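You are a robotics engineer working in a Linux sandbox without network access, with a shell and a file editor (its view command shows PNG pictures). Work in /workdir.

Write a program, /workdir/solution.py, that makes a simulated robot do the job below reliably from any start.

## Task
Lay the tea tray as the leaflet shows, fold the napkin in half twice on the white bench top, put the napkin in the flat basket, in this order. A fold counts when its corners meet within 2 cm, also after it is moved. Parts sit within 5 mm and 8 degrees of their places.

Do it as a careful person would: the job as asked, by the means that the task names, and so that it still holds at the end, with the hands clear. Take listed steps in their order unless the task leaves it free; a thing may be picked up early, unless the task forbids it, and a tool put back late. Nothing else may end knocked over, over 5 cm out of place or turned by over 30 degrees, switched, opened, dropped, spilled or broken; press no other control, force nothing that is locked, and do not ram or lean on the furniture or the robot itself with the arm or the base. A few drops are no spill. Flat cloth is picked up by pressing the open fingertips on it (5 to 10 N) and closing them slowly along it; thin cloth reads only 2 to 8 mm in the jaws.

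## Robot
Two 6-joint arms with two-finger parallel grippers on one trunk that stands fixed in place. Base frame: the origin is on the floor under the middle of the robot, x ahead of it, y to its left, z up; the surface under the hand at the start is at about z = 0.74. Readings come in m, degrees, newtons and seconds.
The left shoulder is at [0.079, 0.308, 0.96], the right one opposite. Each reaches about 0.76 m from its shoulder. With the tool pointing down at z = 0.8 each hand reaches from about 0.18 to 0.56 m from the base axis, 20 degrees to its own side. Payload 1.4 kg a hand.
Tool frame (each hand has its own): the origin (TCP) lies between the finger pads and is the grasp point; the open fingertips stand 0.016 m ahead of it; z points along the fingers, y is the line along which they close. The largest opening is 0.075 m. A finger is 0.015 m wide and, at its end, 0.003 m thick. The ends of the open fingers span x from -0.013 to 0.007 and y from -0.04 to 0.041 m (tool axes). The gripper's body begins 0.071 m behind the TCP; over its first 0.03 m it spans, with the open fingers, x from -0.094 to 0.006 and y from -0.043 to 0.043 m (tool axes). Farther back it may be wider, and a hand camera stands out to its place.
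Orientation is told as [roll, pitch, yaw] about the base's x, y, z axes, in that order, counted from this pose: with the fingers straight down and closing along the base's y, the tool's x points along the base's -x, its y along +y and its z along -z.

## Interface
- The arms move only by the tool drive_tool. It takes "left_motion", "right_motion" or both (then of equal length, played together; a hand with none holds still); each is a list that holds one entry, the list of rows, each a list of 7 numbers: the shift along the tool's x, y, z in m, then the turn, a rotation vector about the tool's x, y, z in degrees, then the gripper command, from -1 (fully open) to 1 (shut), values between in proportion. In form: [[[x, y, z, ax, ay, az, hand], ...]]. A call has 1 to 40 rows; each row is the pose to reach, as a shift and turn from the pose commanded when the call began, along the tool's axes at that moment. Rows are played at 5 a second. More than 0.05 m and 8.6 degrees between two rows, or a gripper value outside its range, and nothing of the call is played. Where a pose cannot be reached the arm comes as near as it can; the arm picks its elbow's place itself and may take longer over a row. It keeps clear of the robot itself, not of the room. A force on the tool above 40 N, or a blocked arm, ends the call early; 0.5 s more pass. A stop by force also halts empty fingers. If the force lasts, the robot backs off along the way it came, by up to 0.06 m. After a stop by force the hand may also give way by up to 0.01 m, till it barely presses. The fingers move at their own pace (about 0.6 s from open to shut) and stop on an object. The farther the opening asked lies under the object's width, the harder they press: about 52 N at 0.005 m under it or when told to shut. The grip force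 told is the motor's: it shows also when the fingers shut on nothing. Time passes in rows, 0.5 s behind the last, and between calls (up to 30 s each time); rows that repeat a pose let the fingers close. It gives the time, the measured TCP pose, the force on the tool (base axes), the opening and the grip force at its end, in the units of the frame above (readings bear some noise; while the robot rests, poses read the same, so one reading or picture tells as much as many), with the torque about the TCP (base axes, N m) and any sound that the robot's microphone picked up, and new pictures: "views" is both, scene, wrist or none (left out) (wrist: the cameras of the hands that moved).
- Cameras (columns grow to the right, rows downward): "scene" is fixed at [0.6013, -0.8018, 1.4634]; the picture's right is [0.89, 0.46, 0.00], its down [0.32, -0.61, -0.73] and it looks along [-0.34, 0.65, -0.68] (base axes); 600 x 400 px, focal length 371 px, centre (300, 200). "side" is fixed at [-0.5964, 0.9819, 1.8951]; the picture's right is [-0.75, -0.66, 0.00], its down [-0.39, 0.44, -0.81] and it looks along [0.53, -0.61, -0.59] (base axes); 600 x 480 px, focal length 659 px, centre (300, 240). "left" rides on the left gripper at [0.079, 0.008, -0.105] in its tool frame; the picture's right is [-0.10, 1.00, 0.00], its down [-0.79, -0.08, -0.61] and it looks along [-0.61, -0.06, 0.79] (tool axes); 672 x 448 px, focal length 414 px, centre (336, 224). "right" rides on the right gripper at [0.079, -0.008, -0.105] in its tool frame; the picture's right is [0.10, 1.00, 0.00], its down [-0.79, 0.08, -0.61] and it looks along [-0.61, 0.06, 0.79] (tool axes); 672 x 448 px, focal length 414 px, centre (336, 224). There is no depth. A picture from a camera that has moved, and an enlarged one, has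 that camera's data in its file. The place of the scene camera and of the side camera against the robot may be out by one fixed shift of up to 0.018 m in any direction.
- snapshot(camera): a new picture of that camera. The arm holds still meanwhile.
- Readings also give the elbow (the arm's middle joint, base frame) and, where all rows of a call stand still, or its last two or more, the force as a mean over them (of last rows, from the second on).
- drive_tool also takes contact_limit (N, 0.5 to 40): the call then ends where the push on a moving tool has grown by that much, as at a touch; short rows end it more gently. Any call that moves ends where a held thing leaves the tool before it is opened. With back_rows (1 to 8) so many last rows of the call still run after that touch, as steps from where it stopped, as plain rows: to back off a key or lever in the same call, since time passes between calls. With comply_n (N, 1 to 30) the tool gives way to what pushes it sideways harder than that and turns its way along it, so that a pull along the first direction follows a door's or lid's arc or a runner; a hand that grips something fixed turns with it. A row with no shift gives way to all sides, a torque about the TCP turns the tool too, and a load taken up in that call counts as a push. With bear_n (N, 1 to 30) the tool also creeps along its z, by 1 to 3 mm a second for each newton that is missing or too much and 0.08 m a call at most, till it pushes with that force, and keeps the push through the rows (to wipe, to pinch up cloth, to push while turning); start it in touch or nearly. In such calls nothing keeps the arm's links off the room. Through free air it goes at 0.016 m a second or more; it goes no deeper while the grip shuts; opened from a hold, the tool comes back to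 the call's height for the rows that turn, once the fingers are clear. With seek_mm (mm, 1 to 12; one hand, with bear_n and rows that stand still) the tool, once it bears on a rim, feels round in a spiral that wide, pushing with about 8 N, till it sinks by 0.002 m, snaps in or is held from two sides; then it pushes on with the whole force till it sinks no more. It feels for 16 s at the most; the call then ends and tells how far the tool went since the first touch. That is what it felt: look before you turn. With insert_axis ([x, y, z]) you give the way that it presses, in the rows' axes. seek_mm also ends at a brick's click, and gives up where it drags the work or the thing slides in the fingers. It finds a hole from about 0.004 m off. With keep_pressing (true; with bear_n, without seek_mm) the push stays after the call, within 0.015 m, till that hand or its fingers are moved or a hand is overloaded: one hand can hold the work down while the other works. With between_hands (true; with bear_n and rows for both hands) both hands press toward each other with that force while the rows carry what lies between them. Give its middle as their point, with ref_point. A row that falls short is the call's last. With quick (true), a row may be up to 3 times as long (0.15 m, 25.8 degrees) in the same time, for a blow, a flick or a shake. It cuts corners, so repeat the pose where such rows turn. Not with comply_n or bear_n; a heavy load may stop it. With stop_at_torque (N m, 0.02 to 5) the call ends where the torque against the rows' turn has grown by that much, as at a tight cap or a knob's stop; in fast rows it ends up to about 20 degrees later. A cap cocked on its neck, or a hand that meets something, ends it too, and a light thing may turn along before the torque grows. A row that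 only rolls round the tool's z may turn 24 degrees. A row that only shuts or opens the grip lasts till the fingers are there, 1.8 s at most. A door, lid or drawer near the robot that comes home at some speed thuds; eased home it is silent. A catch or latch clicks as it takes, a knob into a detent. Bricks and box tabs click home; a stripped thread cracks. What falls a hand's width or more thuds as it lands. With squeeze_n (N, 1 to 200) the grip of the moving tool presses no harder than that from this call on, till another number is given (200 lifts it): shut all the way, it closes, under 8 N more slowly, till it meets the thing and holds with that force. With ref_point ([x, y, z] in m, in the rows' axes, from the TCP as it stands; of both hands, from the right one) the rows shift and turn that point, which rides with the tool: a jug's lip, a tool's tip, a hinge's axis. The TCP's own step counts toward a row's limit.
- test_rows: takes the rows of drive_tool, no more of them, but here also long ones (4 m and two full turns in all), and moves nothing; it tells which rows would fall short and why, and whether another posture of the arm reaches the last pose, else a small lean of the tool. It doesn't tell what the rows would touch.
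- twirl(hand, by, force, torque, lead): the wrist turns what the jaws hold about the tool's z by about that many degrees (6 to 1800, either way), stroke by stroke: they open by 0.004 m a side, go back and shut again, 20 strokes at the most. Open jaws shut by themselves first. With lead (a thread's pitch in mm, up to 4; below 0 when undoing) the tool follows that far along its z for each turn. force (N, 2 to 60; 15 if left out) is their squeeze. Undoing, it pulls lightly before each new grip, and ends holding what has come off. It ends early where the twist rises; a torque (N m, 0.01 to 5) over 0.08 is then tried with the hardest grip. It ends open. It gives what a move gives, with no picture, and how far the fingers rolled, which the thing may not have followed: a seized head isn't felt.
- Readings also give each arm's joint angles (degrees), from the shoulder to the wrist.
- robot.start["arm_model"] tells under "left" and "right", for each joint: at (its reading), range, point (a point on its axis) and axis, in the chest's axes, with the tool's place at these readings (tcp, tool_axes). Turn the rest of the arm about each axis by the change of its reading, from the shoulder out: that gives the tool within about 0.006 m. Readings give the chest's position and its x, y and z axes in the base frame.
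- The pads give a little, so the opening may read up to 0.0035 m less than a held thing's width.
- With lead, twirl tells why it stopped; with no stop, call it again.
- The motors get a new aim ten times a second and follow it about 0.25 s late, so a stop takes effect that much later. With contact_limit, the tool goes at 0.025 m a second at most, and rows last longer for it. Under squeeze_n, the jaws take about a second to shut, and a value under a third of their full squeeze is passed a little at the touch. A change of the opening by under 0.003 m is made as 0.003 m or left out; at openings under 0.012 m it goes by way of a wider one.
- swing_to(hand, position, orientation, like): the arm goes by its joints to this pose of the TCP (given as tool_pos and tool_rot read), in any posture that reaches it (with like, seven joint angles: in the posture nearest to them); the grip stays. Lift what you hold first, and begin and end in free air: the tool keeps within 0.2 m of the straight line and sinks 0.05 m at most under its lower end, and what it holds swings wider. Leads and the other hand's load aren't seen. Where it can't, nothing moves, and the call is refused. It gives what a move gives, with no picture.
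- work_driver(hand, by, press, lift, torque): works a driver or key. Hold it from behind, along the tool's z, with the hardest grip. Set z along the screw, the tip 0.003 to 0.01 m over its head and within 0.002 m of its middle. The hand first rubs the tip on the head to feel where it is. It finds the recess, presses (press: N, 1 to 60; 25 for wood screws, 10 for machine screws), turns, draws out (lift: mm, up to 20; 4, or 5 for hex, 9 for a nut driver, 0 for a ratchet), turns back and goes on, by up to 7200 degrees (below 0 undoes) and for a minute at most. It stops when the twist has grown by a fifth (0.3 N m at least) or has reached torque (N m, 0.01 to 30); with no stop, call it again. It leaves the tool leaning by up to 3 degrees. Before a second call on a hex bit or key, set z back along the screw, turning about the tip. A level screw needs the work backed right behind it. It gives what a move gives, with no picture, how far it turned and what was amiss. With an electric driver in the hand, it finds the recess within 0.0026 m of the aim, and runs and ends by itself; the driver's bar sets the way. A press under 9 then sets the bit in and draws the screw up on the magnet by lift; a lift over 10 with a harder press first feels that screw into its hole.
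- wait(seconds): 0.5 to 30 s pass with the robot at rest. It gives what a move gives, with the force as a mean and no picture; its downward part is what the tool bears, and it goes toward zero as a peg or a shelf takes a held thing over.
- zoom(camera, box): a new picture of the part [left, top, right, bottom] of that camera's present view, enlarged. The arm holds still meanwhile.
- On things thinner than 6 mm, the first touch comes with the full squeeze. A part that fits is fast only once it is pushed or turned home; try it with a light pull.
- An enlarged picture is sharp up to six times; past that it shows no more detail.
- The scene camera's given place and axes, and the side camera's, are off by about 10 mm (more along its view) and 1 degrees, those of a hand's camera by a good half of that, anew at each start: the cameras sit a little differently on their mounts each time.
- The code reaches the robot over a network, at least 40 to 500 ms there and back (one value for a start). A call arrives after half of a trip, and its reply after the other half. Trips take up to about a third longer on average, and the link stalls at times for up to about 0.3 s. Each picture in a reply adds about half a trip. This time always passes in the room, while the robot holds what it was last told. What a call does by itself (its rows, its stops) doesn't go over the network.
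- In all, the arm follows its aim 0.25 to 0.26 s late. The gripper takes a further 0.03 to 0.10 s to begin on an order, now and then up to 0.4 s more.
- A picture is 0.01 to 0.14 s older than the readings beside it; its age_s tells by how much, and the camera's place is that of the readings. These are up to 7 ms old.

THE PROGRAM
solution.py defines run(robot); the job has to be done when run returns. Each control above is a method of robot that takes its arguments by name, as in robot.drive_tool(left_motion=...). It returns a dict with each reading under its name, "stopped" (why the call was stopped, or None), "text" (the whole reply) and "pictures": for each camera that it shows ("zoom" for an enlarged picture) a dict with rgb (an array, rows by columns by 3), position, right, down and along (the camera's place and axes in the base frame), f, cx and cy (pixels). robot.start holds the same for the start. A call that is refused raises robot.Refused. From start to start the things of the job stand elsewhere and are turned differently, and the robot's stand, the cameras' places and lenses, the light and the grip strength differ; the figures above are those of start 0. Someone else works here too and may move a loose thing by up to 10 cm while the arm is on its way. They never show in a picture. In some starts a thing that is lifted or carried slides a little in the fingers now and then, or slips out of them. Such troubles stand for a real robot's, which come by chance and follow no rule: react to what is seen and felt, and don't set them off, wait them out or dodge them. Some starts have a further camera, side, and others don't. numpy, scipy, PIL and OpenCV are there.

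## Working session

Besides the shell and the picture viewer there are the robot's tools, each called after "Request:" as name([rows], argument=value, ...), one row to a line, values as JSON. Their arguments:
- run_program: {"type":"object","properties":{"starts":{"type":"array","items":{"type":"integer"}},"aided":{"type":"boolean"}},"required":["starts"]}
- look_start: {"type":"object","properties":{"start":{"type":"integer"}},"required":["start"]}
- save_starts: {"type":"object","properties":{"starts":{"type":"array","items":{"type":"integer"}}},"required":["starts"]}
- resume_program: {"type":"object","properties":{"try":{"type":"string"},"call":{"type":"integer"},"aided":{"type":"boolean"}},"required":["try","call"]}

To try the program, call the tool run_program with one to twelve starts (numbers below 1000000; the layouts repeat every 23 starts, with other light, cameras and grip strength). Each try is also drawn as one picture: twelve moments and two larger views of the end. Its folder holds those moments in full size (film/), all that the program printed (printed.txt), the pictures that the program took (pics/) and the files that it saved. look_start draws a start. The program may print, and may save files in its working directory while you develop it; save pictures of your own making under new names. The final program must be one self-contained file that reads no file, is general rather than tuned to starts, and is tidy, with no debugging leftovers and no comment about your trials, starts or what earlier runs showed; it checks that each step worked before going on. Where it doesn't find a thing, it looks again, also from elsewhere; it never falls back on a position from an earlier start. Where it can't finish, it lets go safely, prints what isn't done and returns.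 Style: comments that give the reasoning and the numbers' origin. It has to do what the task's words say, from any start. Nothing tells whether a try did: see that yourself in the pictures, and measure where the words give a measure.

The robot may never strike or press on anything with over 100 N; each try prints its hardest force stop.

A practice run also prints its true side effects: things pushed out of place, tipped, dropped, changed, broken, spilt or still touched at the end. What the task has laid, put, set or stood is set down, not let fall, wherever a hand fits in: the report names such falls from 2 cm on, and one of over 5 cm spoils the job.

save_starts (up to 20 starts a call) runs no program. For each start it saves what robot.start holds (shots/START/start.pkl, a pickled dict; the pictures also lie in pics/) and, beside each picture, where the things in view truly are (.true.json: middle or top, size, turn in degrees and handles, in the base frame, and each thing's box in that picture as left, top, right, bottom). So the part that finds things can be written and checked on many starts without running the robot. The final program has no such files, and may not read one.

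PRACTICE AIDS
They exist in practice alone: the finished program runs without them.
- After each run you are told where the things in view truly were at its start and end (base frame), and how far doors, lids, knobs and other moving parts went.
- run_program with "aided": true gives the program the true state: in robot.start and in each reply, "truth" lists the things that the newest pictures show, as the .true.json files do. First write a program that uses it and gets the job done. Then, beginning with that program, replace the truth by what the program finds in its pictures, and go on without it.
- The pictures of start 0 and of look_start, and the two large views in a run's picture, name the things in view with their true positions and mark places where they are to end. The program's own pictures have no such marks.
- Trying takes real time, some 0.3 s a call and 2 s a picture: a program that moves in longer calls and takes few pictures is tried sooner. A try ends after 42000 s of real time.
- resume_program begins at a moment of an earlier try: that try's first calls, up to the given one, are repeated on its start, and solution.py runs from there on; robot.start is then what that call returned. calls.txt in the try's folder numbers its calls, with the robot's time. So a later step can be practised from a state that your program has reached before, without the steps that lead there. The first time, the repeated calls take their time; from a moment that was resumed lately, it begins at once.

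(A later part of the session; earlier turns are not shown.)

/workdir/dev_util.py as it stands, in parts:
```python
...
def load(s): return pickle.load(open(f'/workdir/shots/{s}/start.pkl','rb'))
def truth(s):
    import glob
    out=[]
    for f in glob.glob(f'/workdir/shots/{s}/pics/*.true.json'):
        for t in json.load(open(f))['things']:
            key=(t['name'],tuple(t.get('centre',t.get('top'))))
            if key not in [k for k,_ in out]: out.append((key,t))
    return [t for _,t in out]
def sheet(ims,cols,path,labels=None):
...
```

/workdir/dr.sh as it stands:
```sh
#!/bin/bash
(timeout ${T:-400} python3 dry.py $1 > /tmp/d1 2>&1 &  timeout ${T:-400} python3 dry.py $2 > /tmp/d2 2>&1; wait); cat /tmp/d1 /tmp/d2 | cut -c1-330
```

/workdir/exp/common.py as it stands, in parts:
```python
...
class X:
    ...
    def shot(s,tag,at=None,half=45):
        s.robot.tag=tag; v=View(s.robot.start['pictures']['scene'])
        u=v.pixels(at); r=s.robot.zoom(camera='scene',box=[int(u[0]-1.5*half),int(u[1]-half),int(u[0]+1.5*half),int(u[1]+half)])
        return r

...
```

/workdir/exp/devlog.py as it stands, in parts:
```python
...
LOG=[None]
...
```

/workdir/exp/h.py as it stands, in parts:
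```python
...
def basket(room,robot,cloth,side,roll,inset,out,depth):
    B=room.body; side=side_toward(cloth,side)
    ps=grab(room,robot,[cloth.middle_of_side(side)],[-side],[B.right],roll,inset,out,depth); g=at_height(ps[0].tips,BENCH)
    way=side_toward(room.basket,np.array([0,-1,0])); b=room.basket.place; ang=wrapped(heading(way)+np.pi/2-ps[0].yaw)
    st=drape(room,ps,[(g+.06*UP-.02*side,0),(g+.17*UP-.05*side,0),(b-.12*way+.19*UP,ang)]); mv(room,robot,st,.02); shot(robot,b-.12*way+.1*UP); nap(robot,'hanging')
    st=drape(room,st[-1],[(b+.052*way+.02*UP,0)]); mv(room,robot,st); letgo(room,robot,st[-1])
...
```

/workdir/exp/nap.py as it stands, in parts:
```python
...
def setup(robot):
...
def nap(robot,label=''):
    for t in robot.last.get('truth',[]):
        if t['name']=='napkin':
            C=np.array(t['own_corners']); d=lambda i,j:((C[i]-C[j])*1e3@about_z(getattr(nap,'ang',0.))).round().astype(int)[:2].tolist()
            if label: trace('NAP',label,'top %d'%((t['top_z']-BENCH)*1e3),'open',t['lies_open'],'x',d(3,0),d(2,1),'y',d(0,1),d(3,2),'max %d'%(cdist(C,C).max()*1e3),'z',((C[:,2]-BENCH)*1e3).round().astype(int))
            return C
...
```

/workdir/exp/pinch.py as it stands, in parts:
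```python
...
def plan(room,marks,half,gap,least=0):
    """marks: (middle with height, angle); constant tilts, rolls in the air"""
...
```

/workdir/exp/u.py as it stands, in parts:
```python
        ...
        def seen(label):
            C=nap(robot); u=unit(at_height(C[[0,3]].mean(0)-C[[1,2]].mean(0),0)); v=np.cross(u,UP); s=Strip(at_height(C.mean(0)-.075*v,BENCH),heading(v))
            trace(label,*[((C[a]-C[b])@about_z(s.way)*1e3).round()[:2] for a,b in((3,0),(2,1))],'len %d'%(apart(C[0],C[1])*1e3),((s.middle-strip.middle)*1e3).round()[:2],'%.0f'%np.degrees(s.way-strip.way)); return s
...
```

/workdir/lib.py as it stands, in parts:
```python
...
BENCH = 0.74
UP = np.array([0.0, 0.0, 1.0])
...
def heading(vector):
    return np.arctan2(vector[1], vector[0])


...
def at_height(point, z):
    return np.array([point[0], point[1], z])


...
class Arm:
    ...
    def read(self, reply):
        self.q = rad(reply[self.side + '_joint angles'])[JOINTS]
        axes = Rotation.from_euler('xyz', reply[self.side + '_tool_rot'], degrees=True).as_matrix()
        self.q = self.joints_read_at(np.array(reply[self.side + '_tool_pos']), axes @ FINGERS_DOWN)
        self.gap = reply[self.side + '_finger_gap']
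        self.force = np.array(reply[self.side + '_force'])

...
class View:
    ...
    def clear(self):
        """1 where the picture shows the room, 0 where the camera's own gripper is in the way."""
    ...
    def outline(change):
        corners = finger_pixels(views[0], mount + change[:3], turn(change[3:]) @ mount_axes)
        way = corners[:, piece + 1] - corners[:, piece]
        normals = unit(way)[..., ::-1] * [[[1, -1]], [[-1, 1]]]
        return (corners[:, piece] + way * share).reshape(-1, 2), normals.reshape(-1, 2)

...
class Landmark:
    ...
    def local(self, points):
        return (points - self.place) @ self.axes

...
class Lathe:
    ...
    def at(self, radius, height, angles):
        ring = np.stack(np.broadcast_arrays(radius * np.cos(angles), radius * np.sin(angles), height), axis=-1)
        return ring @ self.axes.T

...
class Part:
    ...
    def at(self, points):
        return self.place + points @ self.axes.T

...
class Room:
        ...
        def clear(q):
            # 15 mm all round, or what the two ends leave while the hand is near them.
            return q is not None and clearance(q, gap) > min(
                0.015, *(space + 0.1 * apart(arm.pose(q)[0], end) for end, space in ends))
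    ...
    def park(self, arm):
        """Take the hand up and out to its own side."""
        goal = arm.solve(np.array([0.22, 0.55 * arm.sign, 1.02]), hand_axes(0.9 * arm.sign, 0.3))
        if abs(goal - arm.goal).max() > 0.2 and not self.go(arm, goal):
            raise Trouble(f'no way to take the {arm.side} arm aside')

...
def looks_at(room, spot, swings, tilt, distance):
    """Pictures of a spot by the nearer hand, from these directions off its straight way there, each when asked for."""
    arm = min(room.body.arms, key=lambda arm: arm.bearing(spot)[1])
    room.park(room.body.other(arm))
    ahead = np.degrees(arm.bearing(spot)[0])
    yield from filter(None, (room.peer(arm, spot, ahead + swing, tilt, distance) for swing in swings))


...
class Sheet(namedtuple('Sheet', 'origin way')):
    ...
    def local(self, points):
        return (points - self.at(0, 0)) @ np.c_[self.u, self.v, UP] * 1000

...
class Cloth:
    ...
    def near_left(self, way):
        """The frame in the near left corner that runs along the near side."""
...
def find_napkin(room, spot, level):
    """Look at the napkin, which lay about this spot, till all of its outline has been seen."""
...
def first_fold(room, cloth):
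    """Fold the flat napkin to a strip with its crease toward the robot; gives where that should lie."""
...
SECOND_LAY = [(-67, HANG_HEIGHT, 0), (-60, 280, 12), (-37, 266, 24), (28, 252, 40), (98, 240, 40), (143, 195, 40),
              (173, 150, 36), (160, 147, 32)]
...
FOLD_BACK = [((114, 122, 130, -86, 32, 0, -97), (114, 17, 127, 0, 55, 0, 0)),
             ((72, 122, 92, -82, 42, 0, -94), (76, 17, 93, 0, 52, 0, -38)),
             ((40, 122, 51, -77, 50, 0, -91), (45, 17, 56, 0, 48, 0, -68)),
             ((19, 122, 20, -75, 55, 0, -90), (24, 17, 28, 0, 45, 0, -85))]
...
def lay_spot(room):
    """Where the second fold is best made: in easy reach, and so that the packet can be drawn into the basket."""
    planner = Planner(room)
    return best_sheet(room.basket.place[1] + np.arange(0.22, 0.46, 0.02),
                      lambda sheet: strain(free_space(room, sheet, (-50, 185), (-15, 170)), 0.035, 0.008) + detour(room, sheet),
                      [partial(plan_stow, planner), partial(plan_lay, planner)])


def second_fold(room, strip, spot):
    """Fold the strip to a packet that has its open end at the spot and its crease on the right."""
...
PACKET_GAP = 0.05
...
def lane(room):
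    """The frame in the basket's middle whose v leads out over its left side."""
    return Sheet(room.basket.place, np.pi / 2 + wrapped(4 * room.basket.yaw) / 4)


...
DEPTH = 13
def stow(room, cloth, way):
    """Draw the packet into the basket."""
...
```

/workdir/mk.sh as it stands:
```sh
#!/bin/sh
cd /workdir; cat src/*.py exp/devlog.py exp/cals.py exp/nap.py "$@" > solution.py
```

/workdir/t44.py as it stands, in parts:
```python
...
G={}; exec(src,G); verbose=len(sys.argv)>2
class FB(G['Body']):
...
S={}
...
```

```bash
cd /workdir && cat exp/za.py && cat tr.sh
```

```text
STARTS='100 101 102 103 104 106 107 108 109 111 112 0 2 6 8 11 14 15 18 19 20 21'.split()
def jaw(g):
    y=g.axes[:,1]; return y*np.sign(y[2])
def first_fold(room,napkin,strip,last=35):
    def style(arm,tilt,spin):
        def station(s,across,z,gap=0.,leans=(0,)): return gap,[grip(arm,s.at(.122*arm.sign,across,z),s.way,lean,tilt,spin) for lean in leans]
        over=Strip(strip.at(0,LAY[0][0]-.055,0),strip.way); half=Strip((over.middle+napkin.middle)/2,(strip.way+napkin.way)/2); air=(0,12,-12,24,-24,34)
        st=[station(napkin,0,.001,.055),station(napkin,0,.07,.055,air),station(napkin,0,.145,0,air),station(half,0,.145,0,air)]
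        st+=[station(strip,a-.055,z,0,sorted(air,key=lambda l:abs(l-last*(z<.09))) if z>.04 else (last,last*.7)) for a,z in LAY]
        return abs(tilt)+20*(spin*arm.sign<0),st+[station(strip,-.077,.012,.04,(last,last*.7))]
    return plan(room,[[style(a,-t*np.sign(s),s) for t in range(-8,41,8) for s in (90,-90)] for a in room.body.arms])
def centre_fold(robot,room,st,strip):
    ps=pinch_up(room,st[0],.055); st=floored(room,st); move(room,[ps]+st[1:5],.014); move(room,[st[4]]*2,count=6)
    move(room,st[4:-1],.012); low=[g._replace(tips=at_height(g.tips,room.floor[g.arm]+.006)) for g in st[-2]]; move(room,[st[-2],low],.004)
    wide=jaws(room,low,[g.opened(.016) for g in low],.004,.016); move(room,[wide,[g.backed(.04) for g in wide]],.008)
HANG=[(40,200,0),(20,305,0),(28,283,.3),(45,275,.6),(110,245,1),(165,200,1),(200,165,1),(215,147,.8)]
BACK=[(172,132),(132,97),(100,59),(79,29)]
def second_fold(room,f,knob,shift=0):
    A,B=room.body.arms[::f.mirror]
    def tube(w0,tilt,last):
        op=f.grip(A,19,13,10,w0,20,-tilt,90); fin=[f.grip(A,68,58,96,w,l,0,0) for w,l in((-45,45),(-45,55),(-30,45),(-30,55))]
        st=[(.04,[op.shifted(-.02*f.v)]),(.04,[op]),(0.,[f.grip(A,28,20,45,w0-10,35,-tilt*.8,65)]),(0.,[f.grip(A,50,43,80,-25,45,-tilt/2,35)])]+[(0.,fin)]*4
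        st+=[(0.,[f.grip(A,45,25,110,w,l,0,0) for w,l in((-25,50),(-10,50),(-25,40))])]
        st+=[(0.,[f.grip(A,u+shift,18,z,w,l,0,-knob*k) for w in(-5,-20,10) for l in (55,45,65)]) for u,z,k in HANG]
        st+=[(0.,[f.grip(A,u+shift,17,z,w,l+c,0,last*s) for w in (0,-15) for c in (0,-10,-20)]) for (u,z),l,s in zip(BACK,(55,52,48,45),(0,.45,.8,1))]
        return abs(w0)+abs(tilt)+(85-last)/2,st+[(.02,[g.shifted(-.035*f.v+.006*UP) for g in st[-1][1]])]
    def hem(w0,lean,spin,way):
        g=f.grip(B,33,112,19,w0,lean,0,spin); out=g.shifted(-.045*f.u+.015*UP)
        st=[(.064,[out.shifted(.05*UP-.02*f.u)])]*5+[(.064,[out]),(.064,[g]),(0.,[g])]
        st+=[(0.,[f.grip(B,35,120,70,90,l,-t,120) for t in (0,12,24) for l in (30,40,50)])]
        st+=[(0.,[f.grip(B,u+shift,122,z,90,l,-t,s) for s in(100,115) for t in (0,12,24) for l in (15,25,35,45,55)]) for u,z,_ in HANG]
        st+=[(0.,[f.grip(B,u+shift,122,z-8*k,90+k*(way-90),l+c,-t,100-10*k) for t in (0,12,24) for c in (0,10,-10)]) for (u,z),l,k in zip(BACK,(32,42,50,55),(.25,.55,.85,1))]
        return abs(w0-90)/2+abs(lean-45)+abs(spin-130)/2+abs(way-75),st+[st[-1]]
    return plan(room,[[tube(w,t,l) for l in (85,65) for w in(0,-15) for t in (0,12,-10)],[hem(w,l,130,e) for w in (90,70) for l in (45,35) for e in (75,60,90)]])
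ORDER=[2,1,0,3]
def tell(robot,f,label):
    """L1..L4 in the flap's frame"""
    C=nap(robot)[ORDER]; L=(C-f.at(0,0,0))@np.c_[f.u,f.v,UP]*1e3
    trace(label,*[str(l.round().astype(int).tolist()).replace(' ','') for l in L],*['%.1f'%(a.gap*1e3) for a in ROOM[0].body.arms]); return C
def layers(robot,label,way):
    """L1..L4 against their mean: x toward the open end, y toward the hems"""
    C=nap(robot)[ORDER]; L=(C-C.mean(0))@np.c_[flat(way+np.pi/2),flat(way),UP]*1e3
    trace(label,*[str(l.round().astype(int).tolist()).replace(' ','') for l in L],'max %d'%(cdist(C,C).max()*1e3),*['%.1f'%(a.gap*1e3) for a in ROOM[0].body.arms]); return C
def fold2(robot,room,f,st,shift):
    B=room.body; A,H=B.arms[::f.mirror]; d=lambda g:np.degrees(g[3:]).round().astype(int); F=np.c_[f.u,f.v,UP]*1e3
    trace('SECOND',shift,f.corner,'A',d(st[0][0]),d(st[14][0]),d(st[-2][0]),'B',d(st[6][1]),d(st[14][1]),d(st[-2][1]),'sp %d'%(plan.space*1e3))
    room.park(H)
    for deeper,lean in ((0,20),(.007,10)):
        a,lv=tube_grip(room,*[g.shifted(deeper*f.v-(.002+.0035*(lean<20))*UP*k)._replace(lean=rad(lean)) for k,g in enumerate((st[0][0],st[1][0]))],.04)
        if A.gap>.0008: break
        trace('empty'); jaws(room,[a],[a.opened(.04)],.004,.04); move(room,[[a.opened(.04)],[a.opened(.04).shifted(.04*UP)]])
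    else: raise Trouble('empty')
    st=[[x.shifted(lv*UP),y.shifted((room.floor[H]-BENCH+.001)*UP)] for x,y in st]
    move(room,[[a]]+[x[:1] for x in st[2:5]],.012); B.settle([A],.002,2); C=tell(robot,f,'fin')
    by=(C[2:].mean(0)-f.at(3,127,4))*[1,1,.5]; by*=np.linalg.norm(by)<.04
    for k in range(4,8): st[k][1]=st[k][1].shifted(by)
    hover(room,st[4][1],.064); move(room,[st[4][1:],st[5][1:]],.012); B.settle([H],.0015,2); picture(robot,'enter',0,H); move(room,[st[5][1:],st[6][1:]],.008); B.settle([H],.0015,2)
    shut(room,st[6][1],.064,st[7][1]); tell(robot,f,'grip')
    lead=.01
    def led(k,lead):
        way=-UP if k<17 else unit(f.at(212+shift,0,0)-f.at(BACK[k-17][0]+shift,0,BACK[k-17][1]))
        return [st[k][0].shifted(lead/2*way),st[k][1].shifted(-lead/2*way)]
    hang=led(10,lead); move(room,st[7:9]+[led(9,lead),hang,hang],.014); C=tell(robot,f,'hang')
    trace('rel',*[((c-H.tips())@H.pose()[1]*1e3).round() for c in C[2:]])
    if max(np.linalg.norm(c-H.tips()) for c in C[2:])>.065: raise Trouble('no grip')
    lead+=np.clip((.14-(C[:2].mean(0)-f.at(0,0,0))@f.v)*.104/.29,-.025,.025); lower=[led(k,lead) for k in range(10,21)]
    move(room,[hang]+lower[:1]*3,.004); tell(robot,f,'square %d'%(lead*1e3)); picture(robot,'hang',f.at(20,70,130))
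    move(room,lower[:4],.012); tell(robot,f,'touch'); move(room,lower[3:7],.012); C=tell(robot,f,'apex'); picture(robot,'apex',f.at(110,70,50)); picture(robot,'apexB',0,H)
    local=(C[2:].mean(0)-H.tips())@H.pose()[1]; by=at_height(C[:2].mean(0)-f.at(60+shift,148,0),0); trace('aim',(by@F).round()[:2])
    rest=[lower[6]]+[[g.shifted(by) for g in gs] for gs in lower[7:]]
    move(room,rest[:3],.01); tell(robot,f,'mid'); picture(robot,'midB',0,H); move(room,rest[2:]+rest[-1:],.008); down=rest[-1]; layers(robot,'down',f.way); middle=f.at(135+shift,70,20)+by; picture(robot,'down',middle)
    a,=jaws(room,down[:1],[down[0].shifted(.008*jaw(down[0]))],.004,.02); out=a.shifted(-.035*f.v+.006*UP); move(room,[[a],[out]],.008); C=nap(robot)[ORDER]
    b=down[1]; W=flat(b.way); X=unit(at_height(b.axes[:,0]-b.axes[:,0]@W*W,0)); N=C[:2].mean(0)
    low=b._replace(tips=at_height(N-local[0]*X-local[2]*W,room.floor[H]+.009)); trace('aimB',((low.tips-b.tips)@F).round()); move(room,[[b],[low],[low]],.006); layers(robot,'low',f.way); picture(robot,'lowB',0,H)
    wide=low.opened(.016); jaws(room,[low],[wide],.004,.016); off=wide.backed(.05); move(room,[[wide],[off],[off.shifted(.03*UP)]],.008)
    room.park(H); C=layers(robot,'PACKET',f.way); picture(robot,'packet',middle); picture(robot,'packetA',0,A)
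def carry(robot,room,f):
    H=room.body.right; C=nap(robot); way0,u,v=f.way,f.u,f.v; k=room.basket; way=min(k.yaw+np.arange(-4,5)*np.pi/2,key=lambda t:abs(t-np.pi/2)); w=flat(way)
    nose=at_height(C.mean(0),BENCH)-.148*v+.074*u; entry=k.place+.135*w
    def style(tilt,skew):
        op=grip(H,nose+.013*v+.0105*UP,way0+rad(skew),20,tilt,90); st=[(.06,[op.shifted(-.02*v)]),(.06,[op]),(0.,[op.shifted(.022*UP-.015*v)._replace(lean=rad(l)) for l in (40,30,20)])]
        st.append((0.,[grip(H,at_height((nose+entry)/2-.015*v,BENCH+.045),(way0+way)/2+rad(skew),l,t,90) for t in (tilt/2,tilt) for l in (45,35,25)]))
        for a,z,leans in((.135,.055,(45,35,25)),(.08,.055,(45,35,25)),(0,.05,(40,30,20)),(-.05,.04,(30,20,10)),(-.064,.02,(30,20,10))):
            st.append((.03*(z<.021),[grip(H,at_height(k.place+a*w,BENCH+z),way+rad(skew),l,t,90) for t in (0,10,-10) for l in leans]))
        return abs(tilt)+skew,st
    st=plan(room,[[style(t,s) for t in (0,-10,-20,10,20) for s in (0,10,20,30,40,50)]]); st and trace('CARRY',np.degrees([st[0][0].way-way0,st[0][0].tilt]).round(),((nose-k.place)@about_z(way-np.pi/2)*1e3).round())
    if not st: raise Trouble('no carry %s'%WHY[-8:])
    a,lv=tube_grip(room,st[0][0],st[1][0],.06); st=[[g.shifted(lv*UP)] for g, in st]; layers(robot,'gripped',way0)
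    move(room,[[a],st[2]],.008); picture(robot,'held',nose+.06*v); picture(robot,'heldA',0,H)
    move(room,st[2:5],.01); layers(robot,'turned',way); picture(robot,'turned',k.place+.2*w)
    move(room,st[4:7],.012); layers(robot,'rim',way); picture(robot,'rim',k.place+.08*w); move(room,st[6:],.012); layers(robot,'in',way)
    jaws(room,st[-1],st[-1],.004,.03); move(room,[st[-1],[st[-1][0].backed(.05)]],.008); room.park(H); C=layers(robot,'BASKET',way); trace('at',((C.mean(0)-k.place)@about_z(way-np.pi/2)*1e3).round()); picture(robot,'basket',k.place)
def strips(room,napkin):
    out=[]
    for x,y,way in product(np.arange(.39,.52,.015),np.arange(-.22,.08,.015),rad([8,16,24,32,40])):
        s=Strip(np.array([x,y,BENCH]),way); free=min(free_room(room,s.middle,way,np.array([.08,.152]),.2),free_room(room,s.at(0,.1,0),way,np.array([.05,.152]),0)+.01)
        if free>.008: out.append((abs(x-.44)+.5*abs(y+.06)+.15*abs(way-.5)+2*max(0,.035-free),s))
    return [s for _,s in sorted(out,key=lambda o:o[0])]
@guarded
def run(robot,room,n):
    i=STARTS.index(n); knob=(0,40,75)[i%3]; C=nap(robot); napkin=Strip(C.mean(0),heading((C[[3,2]]-C[[0,1]]).mean(0)))
    def second(s): return next(((st,shift) for shift in (0,-30) for st in [second_fold(room,flap_of(s,-1),knob,shift)] if st),None)
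    for strip in strips(room,napkin)[:120]:
        st=first_fold(room,napkin,strip); two=st and second(strip)
        if two: break
    else: raise Trouble('no plan %s'%WHY[-12:])
    trace('FIRST',strip.middle,strip.way,knob); centre_fold(robot,room,st,strip); s=strip_now(robot); f=flap_of(s,-1); tell(robot,f,'F1')
    st=second(s)
    if not st:
        trace('moved plan'); st=[[g._replace(tips=s.middle+about_z(s.way-strip.way)@(g.tips-strip.middle),way=g.way+s.way-strip.way) for g in gs] for gs in two[0]],two[1]
    fold2(robot,room,f,*st); carry(robot,room,f)
#!/bin/bash
# tr.sh RUN [grep -v pattern]
for d in /workdir/runs/$1_start*; do echo == ${d##*start}; grep -v -e "'inset'" -e 'NAP start' ${2:+-e "$2"} $d/trace.txt | sed -E 's/NAP //; s/open [0-9.]+ //; s/, /,/g; s/roll //g; s/^[0-9]+    moved/   m/; s/; the commanded.*//; s/ z \[[0-4],[0-4],[0-4],[0-4]\]//' | cut -c1-130; done
```

```bash
cd /workdir && grep -n -A14 "^def guarded" exp/*.py | head -30; grep -n -A8 "^def picture" exp/*.py | head -24; cat src/30_view.py | sed -n 1,120p
```

```text
exp/tools.py:36:def guarded(body):
exp/tools.py-37-    def run(robot):
exp/tools.py-38-        robot,room,n=setup(robot); ROOM[0]=room
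exp/tools.py-39-        try: body(robot,room,n)
exp/tools.py-40-        except Trouble as e:
exp/tools.py-41-            import traceback; trace('GAVE UP',e,[f.name+str(f.lineno) for f in traceback.extract_tb(e.__traceback__)])
exp/tools.py-42-        except Exception:
exp/tools.py-43-            import traceback; trace(traceback.format_exc()); print('CRASH')
exp/tools.py-44-        finally: save_room(robot,room)
exp/tools.py-45-    return run
exp/tools.py-46-def tube_grip(room,out,op,gap):
exp/tools.py-47-    """out: open hand beside the crease, op: over it; lower tip 3 mm up"""
exp/tools.py-48-    B=room.body; lv=touch(room,out.shifted(-.001*UP),gap); out,op=out.shifted(lv*UP),op.shifted(lv*UP)
exp/tools.py-49-    move(room,[[out.shifted(-.01*UP)],[out.shifted(.022*UP)],[op.shifted(.022*UP)],[op]],.008); B.settle([op.arm],.001,3)
exp/tools.py-50-    g=op.shifted(-gap/2*np.sin(op.lean)*UP); shut(room,op,gap,g); return g,lv
exp/t.py:48:def picture(robot,tag,at,arm=None):
exp/t.py-49-    robot.tag=tag; shot(robot,at,50); robot.tag=''
exp/t.py-50-def run(robot):
exp/t.py-51-    robot,room,n=setup(robot); B=room.body; nap.ang=0.
exp/t.py-52-    i='100 102 103 11 8 15 2 0 19 111 108 21'.split().index(n)
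exp/t.py-53-    try:
exp/t.py-54-        C=nap(robot); c=C.mean(0)
exp/t.py-55-        mid=np.array([.378,work_y(room,c[1]),BENCH]); st=plan_first(room,c,heading((C[[3,2]]-C[[0,1]]).mean(0)),.122,mid)
exp/t.py-56-        way=1; nb,nt,ft,fb=1,2,3,0; state.base,state.order=nb,(nt,ft,fb)
--
exp/tools.py:4:def picture(robot,tag,at,arm=None):
exp/tools.py-5-    robot.tag=tag
exp/tools.py-6-    if arm: robot.snapshot(camera=arm.side)
exp/tools.py-7-    else: shot(robot,at,50)
exp/tools.py-8-    robot.tag=''
exp/tools.py-9-def jaws(room,before,after,first,last,**k):
exp/tools.py-10-    """change the opening in step with a move"""
exp/tools.py-11-    n=max(2,int(abs(last-first)/.008)+1); ts=np.linspace(0,1,n+1); k0=0
exp/tools.py-12-    at=lambda t:[Grip(a.arm,*(x+t*(y-x) for x,y in zip(a[1:],b[1:]))) for a,b in zip(before,after)]
--
exp/u.py:4:def picture(robot,tag,at,arm=None):
exp/u.py-5-    robot.tag=tag
exp/u.py-6-    if arm: robot.snapshot(camera=arm.side)
exp/u.py-7-    else: shot(robot,at,50)
# ---------------------------------------------------------------- pictures

class View:
    """A hand camera's picture; its pose follows the arm's calibration."""

    def __init__(self, picture, arm):
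        self.rgb = np.asarray(picture['rgb'])[..., :3]
        self.f, self.centre = picture['f'], np.array([picture['cx'], picture['cy']])
        self.size = np.array(self.rgb.shape[1::-1])
        self.place = np.array(picture['position'], float)
        self.axes = squared_up(np.array([picture['right'], picture['down'], picture['along']]).T)
        self.arm, self.tints = arm, {}
        tool = self.axes @ turn(MOUNTS[arm.side][1]).T
        self.q, self.gap = arm.joints_read_at(self.place - tool @ MOUNTS[arm.side][0], tool), arm.gap
        self.recalibrate()

    def recalibrate(self):
        place, axes = self.arm.pose(self.q)
        self.place, self.axes = place + axes @ self.arm.mount, axes @ self.arm.mount_axes

    def moved(self, place, axes):
        """The same picture, taken for one from another camera pose."""
        other = copy(self)
        other.place, other.axes, other.colour = place, axes, self.colour
        return other

    def without(self, parts):
        """The same picture with these parts, and 6 pixels round them, counted as hidden."""
        other = self.moved(self.place, self.axes)
        other.clear = self.clear.copy()
        for part in parts:
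            other.clear[cv2.dilate(part.mask(self), np.ones((13, 13))) > 0] = 0
        return other

    def changed(self, change):
        return self.moved(self.place + change[:3], turn(change[3:]) @ self.axes)

    def pixels(self, points):
        local = (np.asarray(points) - self.place) @ self.axes
        return self.centre + self.f * local[..., :2] / np.maximum(local[..., 2:], 1e-3)

    def edge(self, points, ways, outward):
        """Pixels of points on edges that run along `ways`, and the edges' outward normals in the picture."""
        pixels = self.pixels(points)
        normals = unit(self.pixels(points + 1e-4 * ways) - pixels + 1e-12)[:, ::-1] * [1, -1]
        return pixels, normals * np.sign(((self.pixels(points + 1e-4 * outward) - pixels) * normals).sum(axis=1))[:, None]

    def rays(self, pixels):
        local = (np.asarray(pixels, float) - self.centre) / self.f
        return np.concatenate([local, np.ones_like(local[..., :1])], axis=-1) @ self.axes.T

    def on_level(self, pixels, z):
        rays = self.rays(pixels)
        return self.place + rays * (z - self.place[2]) / np.minimum(rays[..., 2:], -1e-3)

    def inside(self, pixels, margin=2):
        return ((pixels > margin) & (pixels < self.size - margin)).all(axis=-1)

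    @cached_property
    def clear(self):
        """1 where the picture shows the room, 0 where the camera's own gripper is in the way."""
        mask = np.ones(self.rgb.shape[:2], np.uint8)
        outlines = finger_pixels(self, self.arm.mount, self.arm.mount_axes, FINGER_SHADOW)
        for outline in outlines:
            cv2.fillPoly(mask, [np.round(outline).astype(np.int32)], 0)
        mask[int(outlines[:, 0, 1].min()) - 45:] = 0
        return cv2.erode(mask, np.ones((5, 5), np.uint8)).astype(np.float32)

    def shows(self, pixels, margin=2):
        return self.inside(pixels, margin) & (sample(self.clear, pixels) > 0.99)

    @cached_property
    def colour(self):
        """The picture with its cast and exposure taken out: the white bench is about (1, 1, 1)."""
        rgb = self.rgb.astype(np.float32) + 2
        pixels = grid_over([2, 2], self.size, 4)
        spots = self.on_level(pixels, BENCH)
        on_bench = (spots[..., 0] > 0.2) & (spots[..., 0] < 0.85) & (abs(spots[..., 1]) < 0.75) & self.shows(pixels)
        some = sample(rgb, pixels)[on_bench]
        grey = some[(some.min(axis=1) > 0.8 * some.max(axis=1)) & (some[:, 1] > 0.45 * self.arm.white[1])]
        if len(grey) > 500:
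            self.arm.white = np.median(grey[grey[:, 1] >= np.percentile(grey[:, 1], 50)], axis=0)
        return rgb / self.arm.white

    def from_above(self, image, grid, z):
        """An image of this view, redrawn on a grid of places (..., 2) at height z; 0 where unseen."""
        pixels = self.pixels(np.concatenate([grid, np.full(grid.shape[:-1] + (1,), z)], axis=-1))
        return sample(image * self.clear, pixels) * self.inside(pixels)


def grid_over(low, high, step):
    return np.stack(np.meshgrid(np.arange(low[0], high[0], step), np.arange(low[1], high[1], step),
                                indexing='ij'), axis=-1)


def ramp(values, zero, one):
    return np.clip((values - zero) / (one - zero), 0, 1).astype(np.float32)


def sample(image, pixels):
    """Image values at sub-pixel places; the last axis is the colour, if there is one."""
    where = np.asarray(pixels, np.float32).reshape(-1, pixels.shape[-2], 2) - 0.5
    values = cv2.remap(image, where, None, cv2.INTER_LINEAR, borderMode=cv2.BORDER_REPLICATE)
    return values.reshape(pixels.shape[:-1] + image.shape[2:])


def peak_of(curves):
    """Sub-sample place and height of each row's highest point."""
    rows = np.arange(len(curves))
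    best = curves[:, 1:-1].argmax(axis=1) + 1
    a, b, c = curves[rows, best - 1], curves[rows, best], curves[rows, best + 1]
    return best + np.clip(0.5 * (a - c) / np.minimum(a - 2 * b + c, -1e-9), -0.5, 0.5), b


def across(pixels, normals, reach):
    """Half-pixel steps along the normals, and the places that they lead to."""
    steps = np.arange(-reach, reach + 0.25, 0.5)
    return steps, pixels[:, None] + normals[:, None] * steps[:, None]
```

```bash
cd /workdir && cat > exp/probe.py <<'E'
ROOM=[None]; ORDER=[2,1,0,3]
SHOTS={'pinched':(0,0,10),'laid':(152,70,10),'fin':(40,90,40),'over':(-60,70,150),'drawn':(50,70,100),'apex':(90,70,60),'down':(75,70,20),'packet':(75,70,10),'entry':(0,200,10),'in':(0,0,20)}
def fmt(L): return [str(l.round().astype(int).tolist()).replace(' ','') for l in np.atleast_2d(L)]
def picture(tag,at,arm=None):
    robot=LOG[0]; robot.tag=tag
    if arm: robot.snapshot(camera=arm.side)
    else: shot(robot,at,55)
    robot.tag=''
def probe(label,sheet,value=None,idx=None):
    robot=LOG[0]; C=nap(robot); gaps=['%.1f'%(a.gap*1e3) for a in ROOM[0].body.arms]
    if label in SHOTS and PICS[0]: picture(label,sheet.at(*SHOTS[label]))
    if C is None: trace(label,'no truth',*gaps); return value
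    C=C[ORDER]; L=sheet.local(C)
    if idx is not None:
        true=C[idx:idx+2].mean(0); miss=value-true
        if idx==0: miss[2]=0
        trace(label,*fmt(L),'seen',*fmt(sheet.local(value)),'off %d'%(np.linalg.norm(miss)*1e3)); return value if np.linalg.norm(miss)<TRUST[0] else (true if idx else at_height(true,BENCH))
    if label in('down','low','packet','gripped','entry','in','done','basket'):
        trace(label,*fmt(L-L.mean(0)),'at',*fmt(L.mean(0)),'MAX %d'%(cdist(C,C).max()*1e3),*gaps,'' if value is None else round(value))
    else: trace(label,*fmt(L),*gaps,'' if value is None else round(value))
PICS=[True]; TRUST=[.012]
def guarded(body):
    def run(robot):
        robot,room,n=setup(robot); ROOM[0]=room
        try: body(robot,room,n)
        except Trouble as e:
            import traceback; trace('GAVE UP',e,[f.name+str(f.lineno) for f in traceback.extract_tb(e.__traceback__)])
        except Exception:
            import traceback; trace(traceback.format_exc()); print('CRASH')
        finally: save_room(robot,room)
    return run
def devs(name,plan):
    trace('PLAN',name,round(plan.cost,1))
E
cat > exp/zb.py <<'E'
STARTS='100 101 102 103 104 106 107 108 109 111 112 0 2 6 8 11 14 15 18 19 20 21'.split()
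USE=[]
@guarded
def run(robot,room,n):
    global DEPTH,PACKET_GAP
    i=USE.index(n) if n in USE else 0; drop=(0,8,16)[i%3]; DEPTH,PACKET_GAP=((13,.05),(22,.064))[i//3%2]; trace('VARIANT',drop,DEPTH)
    SECOND_LAY[-2:]=[(u,z-drop,t) for u,z,t in SECOND_LAY[-2:]]
    FOLD_BACK[0]=tuple((r[0],r[1],r[2]-.7*drop,*r[3:]) for r in FOLD_BACK[0])
    robot.tag='flat'; cloth=find_napkin(room,at_height(nap(robot).mean(0),BENCH),BENCH+.001); robot.tag=''; trace('size',np.round(cloth.size,3))
    strip=first_fold(room,cloth)
    robot.tag='strip'; cloth=find_napkin(room,strip.at(152,74),BENCH+.005); robot.tag=''; seen=cloth.near_left(strip.way)
    trace('size',np.round(cloth.size,3),'off',*fmt(strip.local(seen.origin)),round(np.degrees(seen.way-strip.way))); probe('strip',seen)
    packet=second_fold(room,seen,lay_spot(room)); probe('done',packet)
    robot.tag='packetview'; cloth=find_napkin(room,packet.at(76,74),BENCH+.006); robot.tag=''; trace('size',np.round(cloth.size,3))
    stow(room,cloth,packet.way); room.park(room.body.right); probe('basket',lane(room)); picture('basket',room.basket.place)
    robot.tag='basketview'; list(looks_at(room,room.basket.place,[0],0,.36))
E
cat > dry.py <<'E'
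# dry run with an ideal napkin: dry.py 100,101 [v]
exec(open('t44.py').read().split("S={}")[0]); S={}
def trace(*a):
    if verbose or a[0] in('SHEET','GAVE UP') or 'Traceback' in str(a[0]): print(*[np.round(x,2) if isinstance(x,(float,np.ndarray)) else x for x in a],end=' | ')
def rect(sheet,us,vs):
    c=G['Cloth'].__new__(G['Cloth']); t=np.linspace(0,1,300)[:,None]; P=[sheet.at(u,v) for u,v in((us[0],vs[0]),(us[1],vs[0]),(us[1],vs[1]),(us[0],vs[1]))]
    c.outline=np.vstack([a+t*(b-a) for a,b in zip(P,P[1:]+P[:1])]); c.middle=c.outline.mean(0); c.way=sheet.way; c.size=np.array([np.ptp(us),np.ptp(vs)])/1e3; c.sure=np.ones(len(c.outline),bool); return c
def find(room,spot,level):
    next(G['looks_at'](room,spot,[0],0,.38))
    if 'packet' in S: return rect(S['packet'],(0,152),(0,148))
    if 'strip' in S: return rect(S['strip'],(0,304),(0,148))
    C=G['nap'](G['LOG'][0]); return rect(G['Sheet'](C.mean(0),heading(C[3]-C[0])),(-152,152),(-152,152))
def probe(label,sheet,value=None,idx=None):
    if label=='laid': S['strip']=sheet
    if label=='low': S['packet']=sheet
    return value
G.update(Body=FB,picture=lambda *a:None,probe=probe,find_napkin=find,raised_corner=lambda room,views,near,out:near+np.random.randn(3)*.004,flat_corner=lambda room,view,near,out:at_height(near+np.random.randn(3)*.008,BENCH),
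  save_room=lambda r,room: print(' rows',room.body.n,'apart',round(room.body.worst,3),'%.0fs'%(time.time()-t0)))
KEEP={k:list(G[k]) for k in('SECOND_LAY','FOLD_BACK')}
for n in (sys.argv[1].split(',')):
    class R: start=dict(load(int(n)%23),truth=truth(int(n)%23)); Refused=Exception; wait=lambda **k:dict(R.start,pictures={})
    for k in KEEP: G[k][:]=KEEP[k]
    G['trace']=trace; S.clear(); G['os'].getcwd=lambda:'start'+n; print(n,end=' '); t0=time.time(); G['run'](R); sys.stdout.flush()
E
./mk.sh exp/probe.py exp/zb.py; T=560 ./dr.sh 100,101,102,103,104,106,107,108,109,111,112 0,2,6,8,11,14,15,18,19,20,21
```

```text
100 SHEET [0.28 0.12 0.74] 8 11.4 | SHEET [0.32 0.08 0.74] 24 5.8 |  rows 807 apart 0.009 15s
101 SHEET [ 0.28 -0.01  0.74] 8 14.2 | GAVE UP the right arm does not reach that far ['run2476', 'run2494', 'first_fold2208', 'let_go2053', 'move2006', 'reached1929'] |  rows 213 apart 0.112 6s
102 SHEET [0.28 0.12 0.74] 8 11.9 | SHEET [0.3  0.05 0.74] 24 10.4 |  rows 798 apart 0.014 11s
103 SHEET [0.3  0.06 0.74] 24 14.8 | SHEET [0.32 0.11 0.74] 24 7.2 |  rows 825 apart 0.015 19s
104 SHEET [0.28 0.07 0.74] 0 9.2 | SHEET [0.32 0.03 0.74] 16 18.8 |  rows 767 apart 0.007 18s
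106 SHEET [0.3  0.09 0.74] 0 11.2 | SHEET [ 0.32 -0.05  0.74] 40 17.4 |  rows 771 apart 0.013 10s
107 SHEET [0.3  0.07 0.74] 40 29.0 | SHEET [0.32 0.1  0.74] 24 9.0 |  rows 810 apart 0.011 12s
108 SHEET [0.28 0.09 0.74] 0 11.0 | SHEET [0.3  0.   0.74] 24 13.1 |  rows 752 apart 0.013 10s
109 SHEET [ 0.28 -0.04  0.74] 16 12.3 | SHEET [ 0.3  -0.1   0.74] 32 18.3 |  rows 768 apart 0.007 20s
111 SHEET [0.28 0.1  0.74] 0 9.3 | SHEET [0.3  0.05 0.74] 16 9.0 |  rows 748 apart 0.014 12s
112 SHEET [ 0.28 -0.04  0.74] 16 15.3 | SHEET [ 0.3  -0.08  0.74] 16 22.4 |  rows 754 apart 0.013 20s
0 SHEET [ 0.3  -0.01  0.74] 0 25.9 | GAVE UP the right arm does not reach that far ['run2476', 'run2494', 'first_fold2208', 'let_go2053', 'move2006', 'reached1929'] |  rows 213 apart 0.109 5s
2 SHEET [0.28 0.13 0.74] 8 12.4 | SHEET [0.32 0.08 0.74] 24 6.6 |  rows 792 apart 0.013 17s
6 GAVE UP there is no room on the bench to fold the napkin in ['run2476', 'run2494', 'first_fold2196', 'strip_spot2184', 'best_sheet2144'] |  rows 23 apart 0.404 2s
8 SHEET [0.28 0.12 0.74] 8 11.0 | SHEET [0.32 0.09 0.74] 24 3.9 |  rows 811 apart 0.015 14s
11 SHEET [0.28 0.12 0.74] 8 9.1 | SHEET [0.3  0.15 0.74] 24 10.2 |  rows 815 apart 0.007 17s
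14 SHEET [0.3  0.09 0.74] 0 10.8 | SHEET [0.32 0.01 0.74] 16 17.8 |  rows 758 apart 0.011 11s
15 SHEET [0.3  0.07 0.74] 40 27.5 | SHEET [0.3  0.07 0.74] 16 13.2 |  rows 799 apart 0.007 13s
18 SHEET [ 0.3  -0.02  0.74] 16 12.1 | SHEET [ 0.32 -0.11  0.74] 32 15.6 |  rows 767 apart 0.004 20s
19 SHEET [0.28 0.08 0.74] 8 8.3 | SHEET [0.3  0.06 0.74] 8 8.9 |  rows 752 apart 0.011 13s
20 SHEET [ 0.28 -0.04  0.74] 16 14.4 | SHEET [ 0.3  -0.09  0.74] 16 22.1 |  rows 758 apart 0.015 19s
21 SHEET [0.3  0.1  0.74] 0 18.2 | GAVE UP the right arm does not reach that far ['run2476', 'run2494', 'first_fold2208', 'let_go2053', 'move2006', 'reached1929'] |  rows 220 apart 0.093 4s
```

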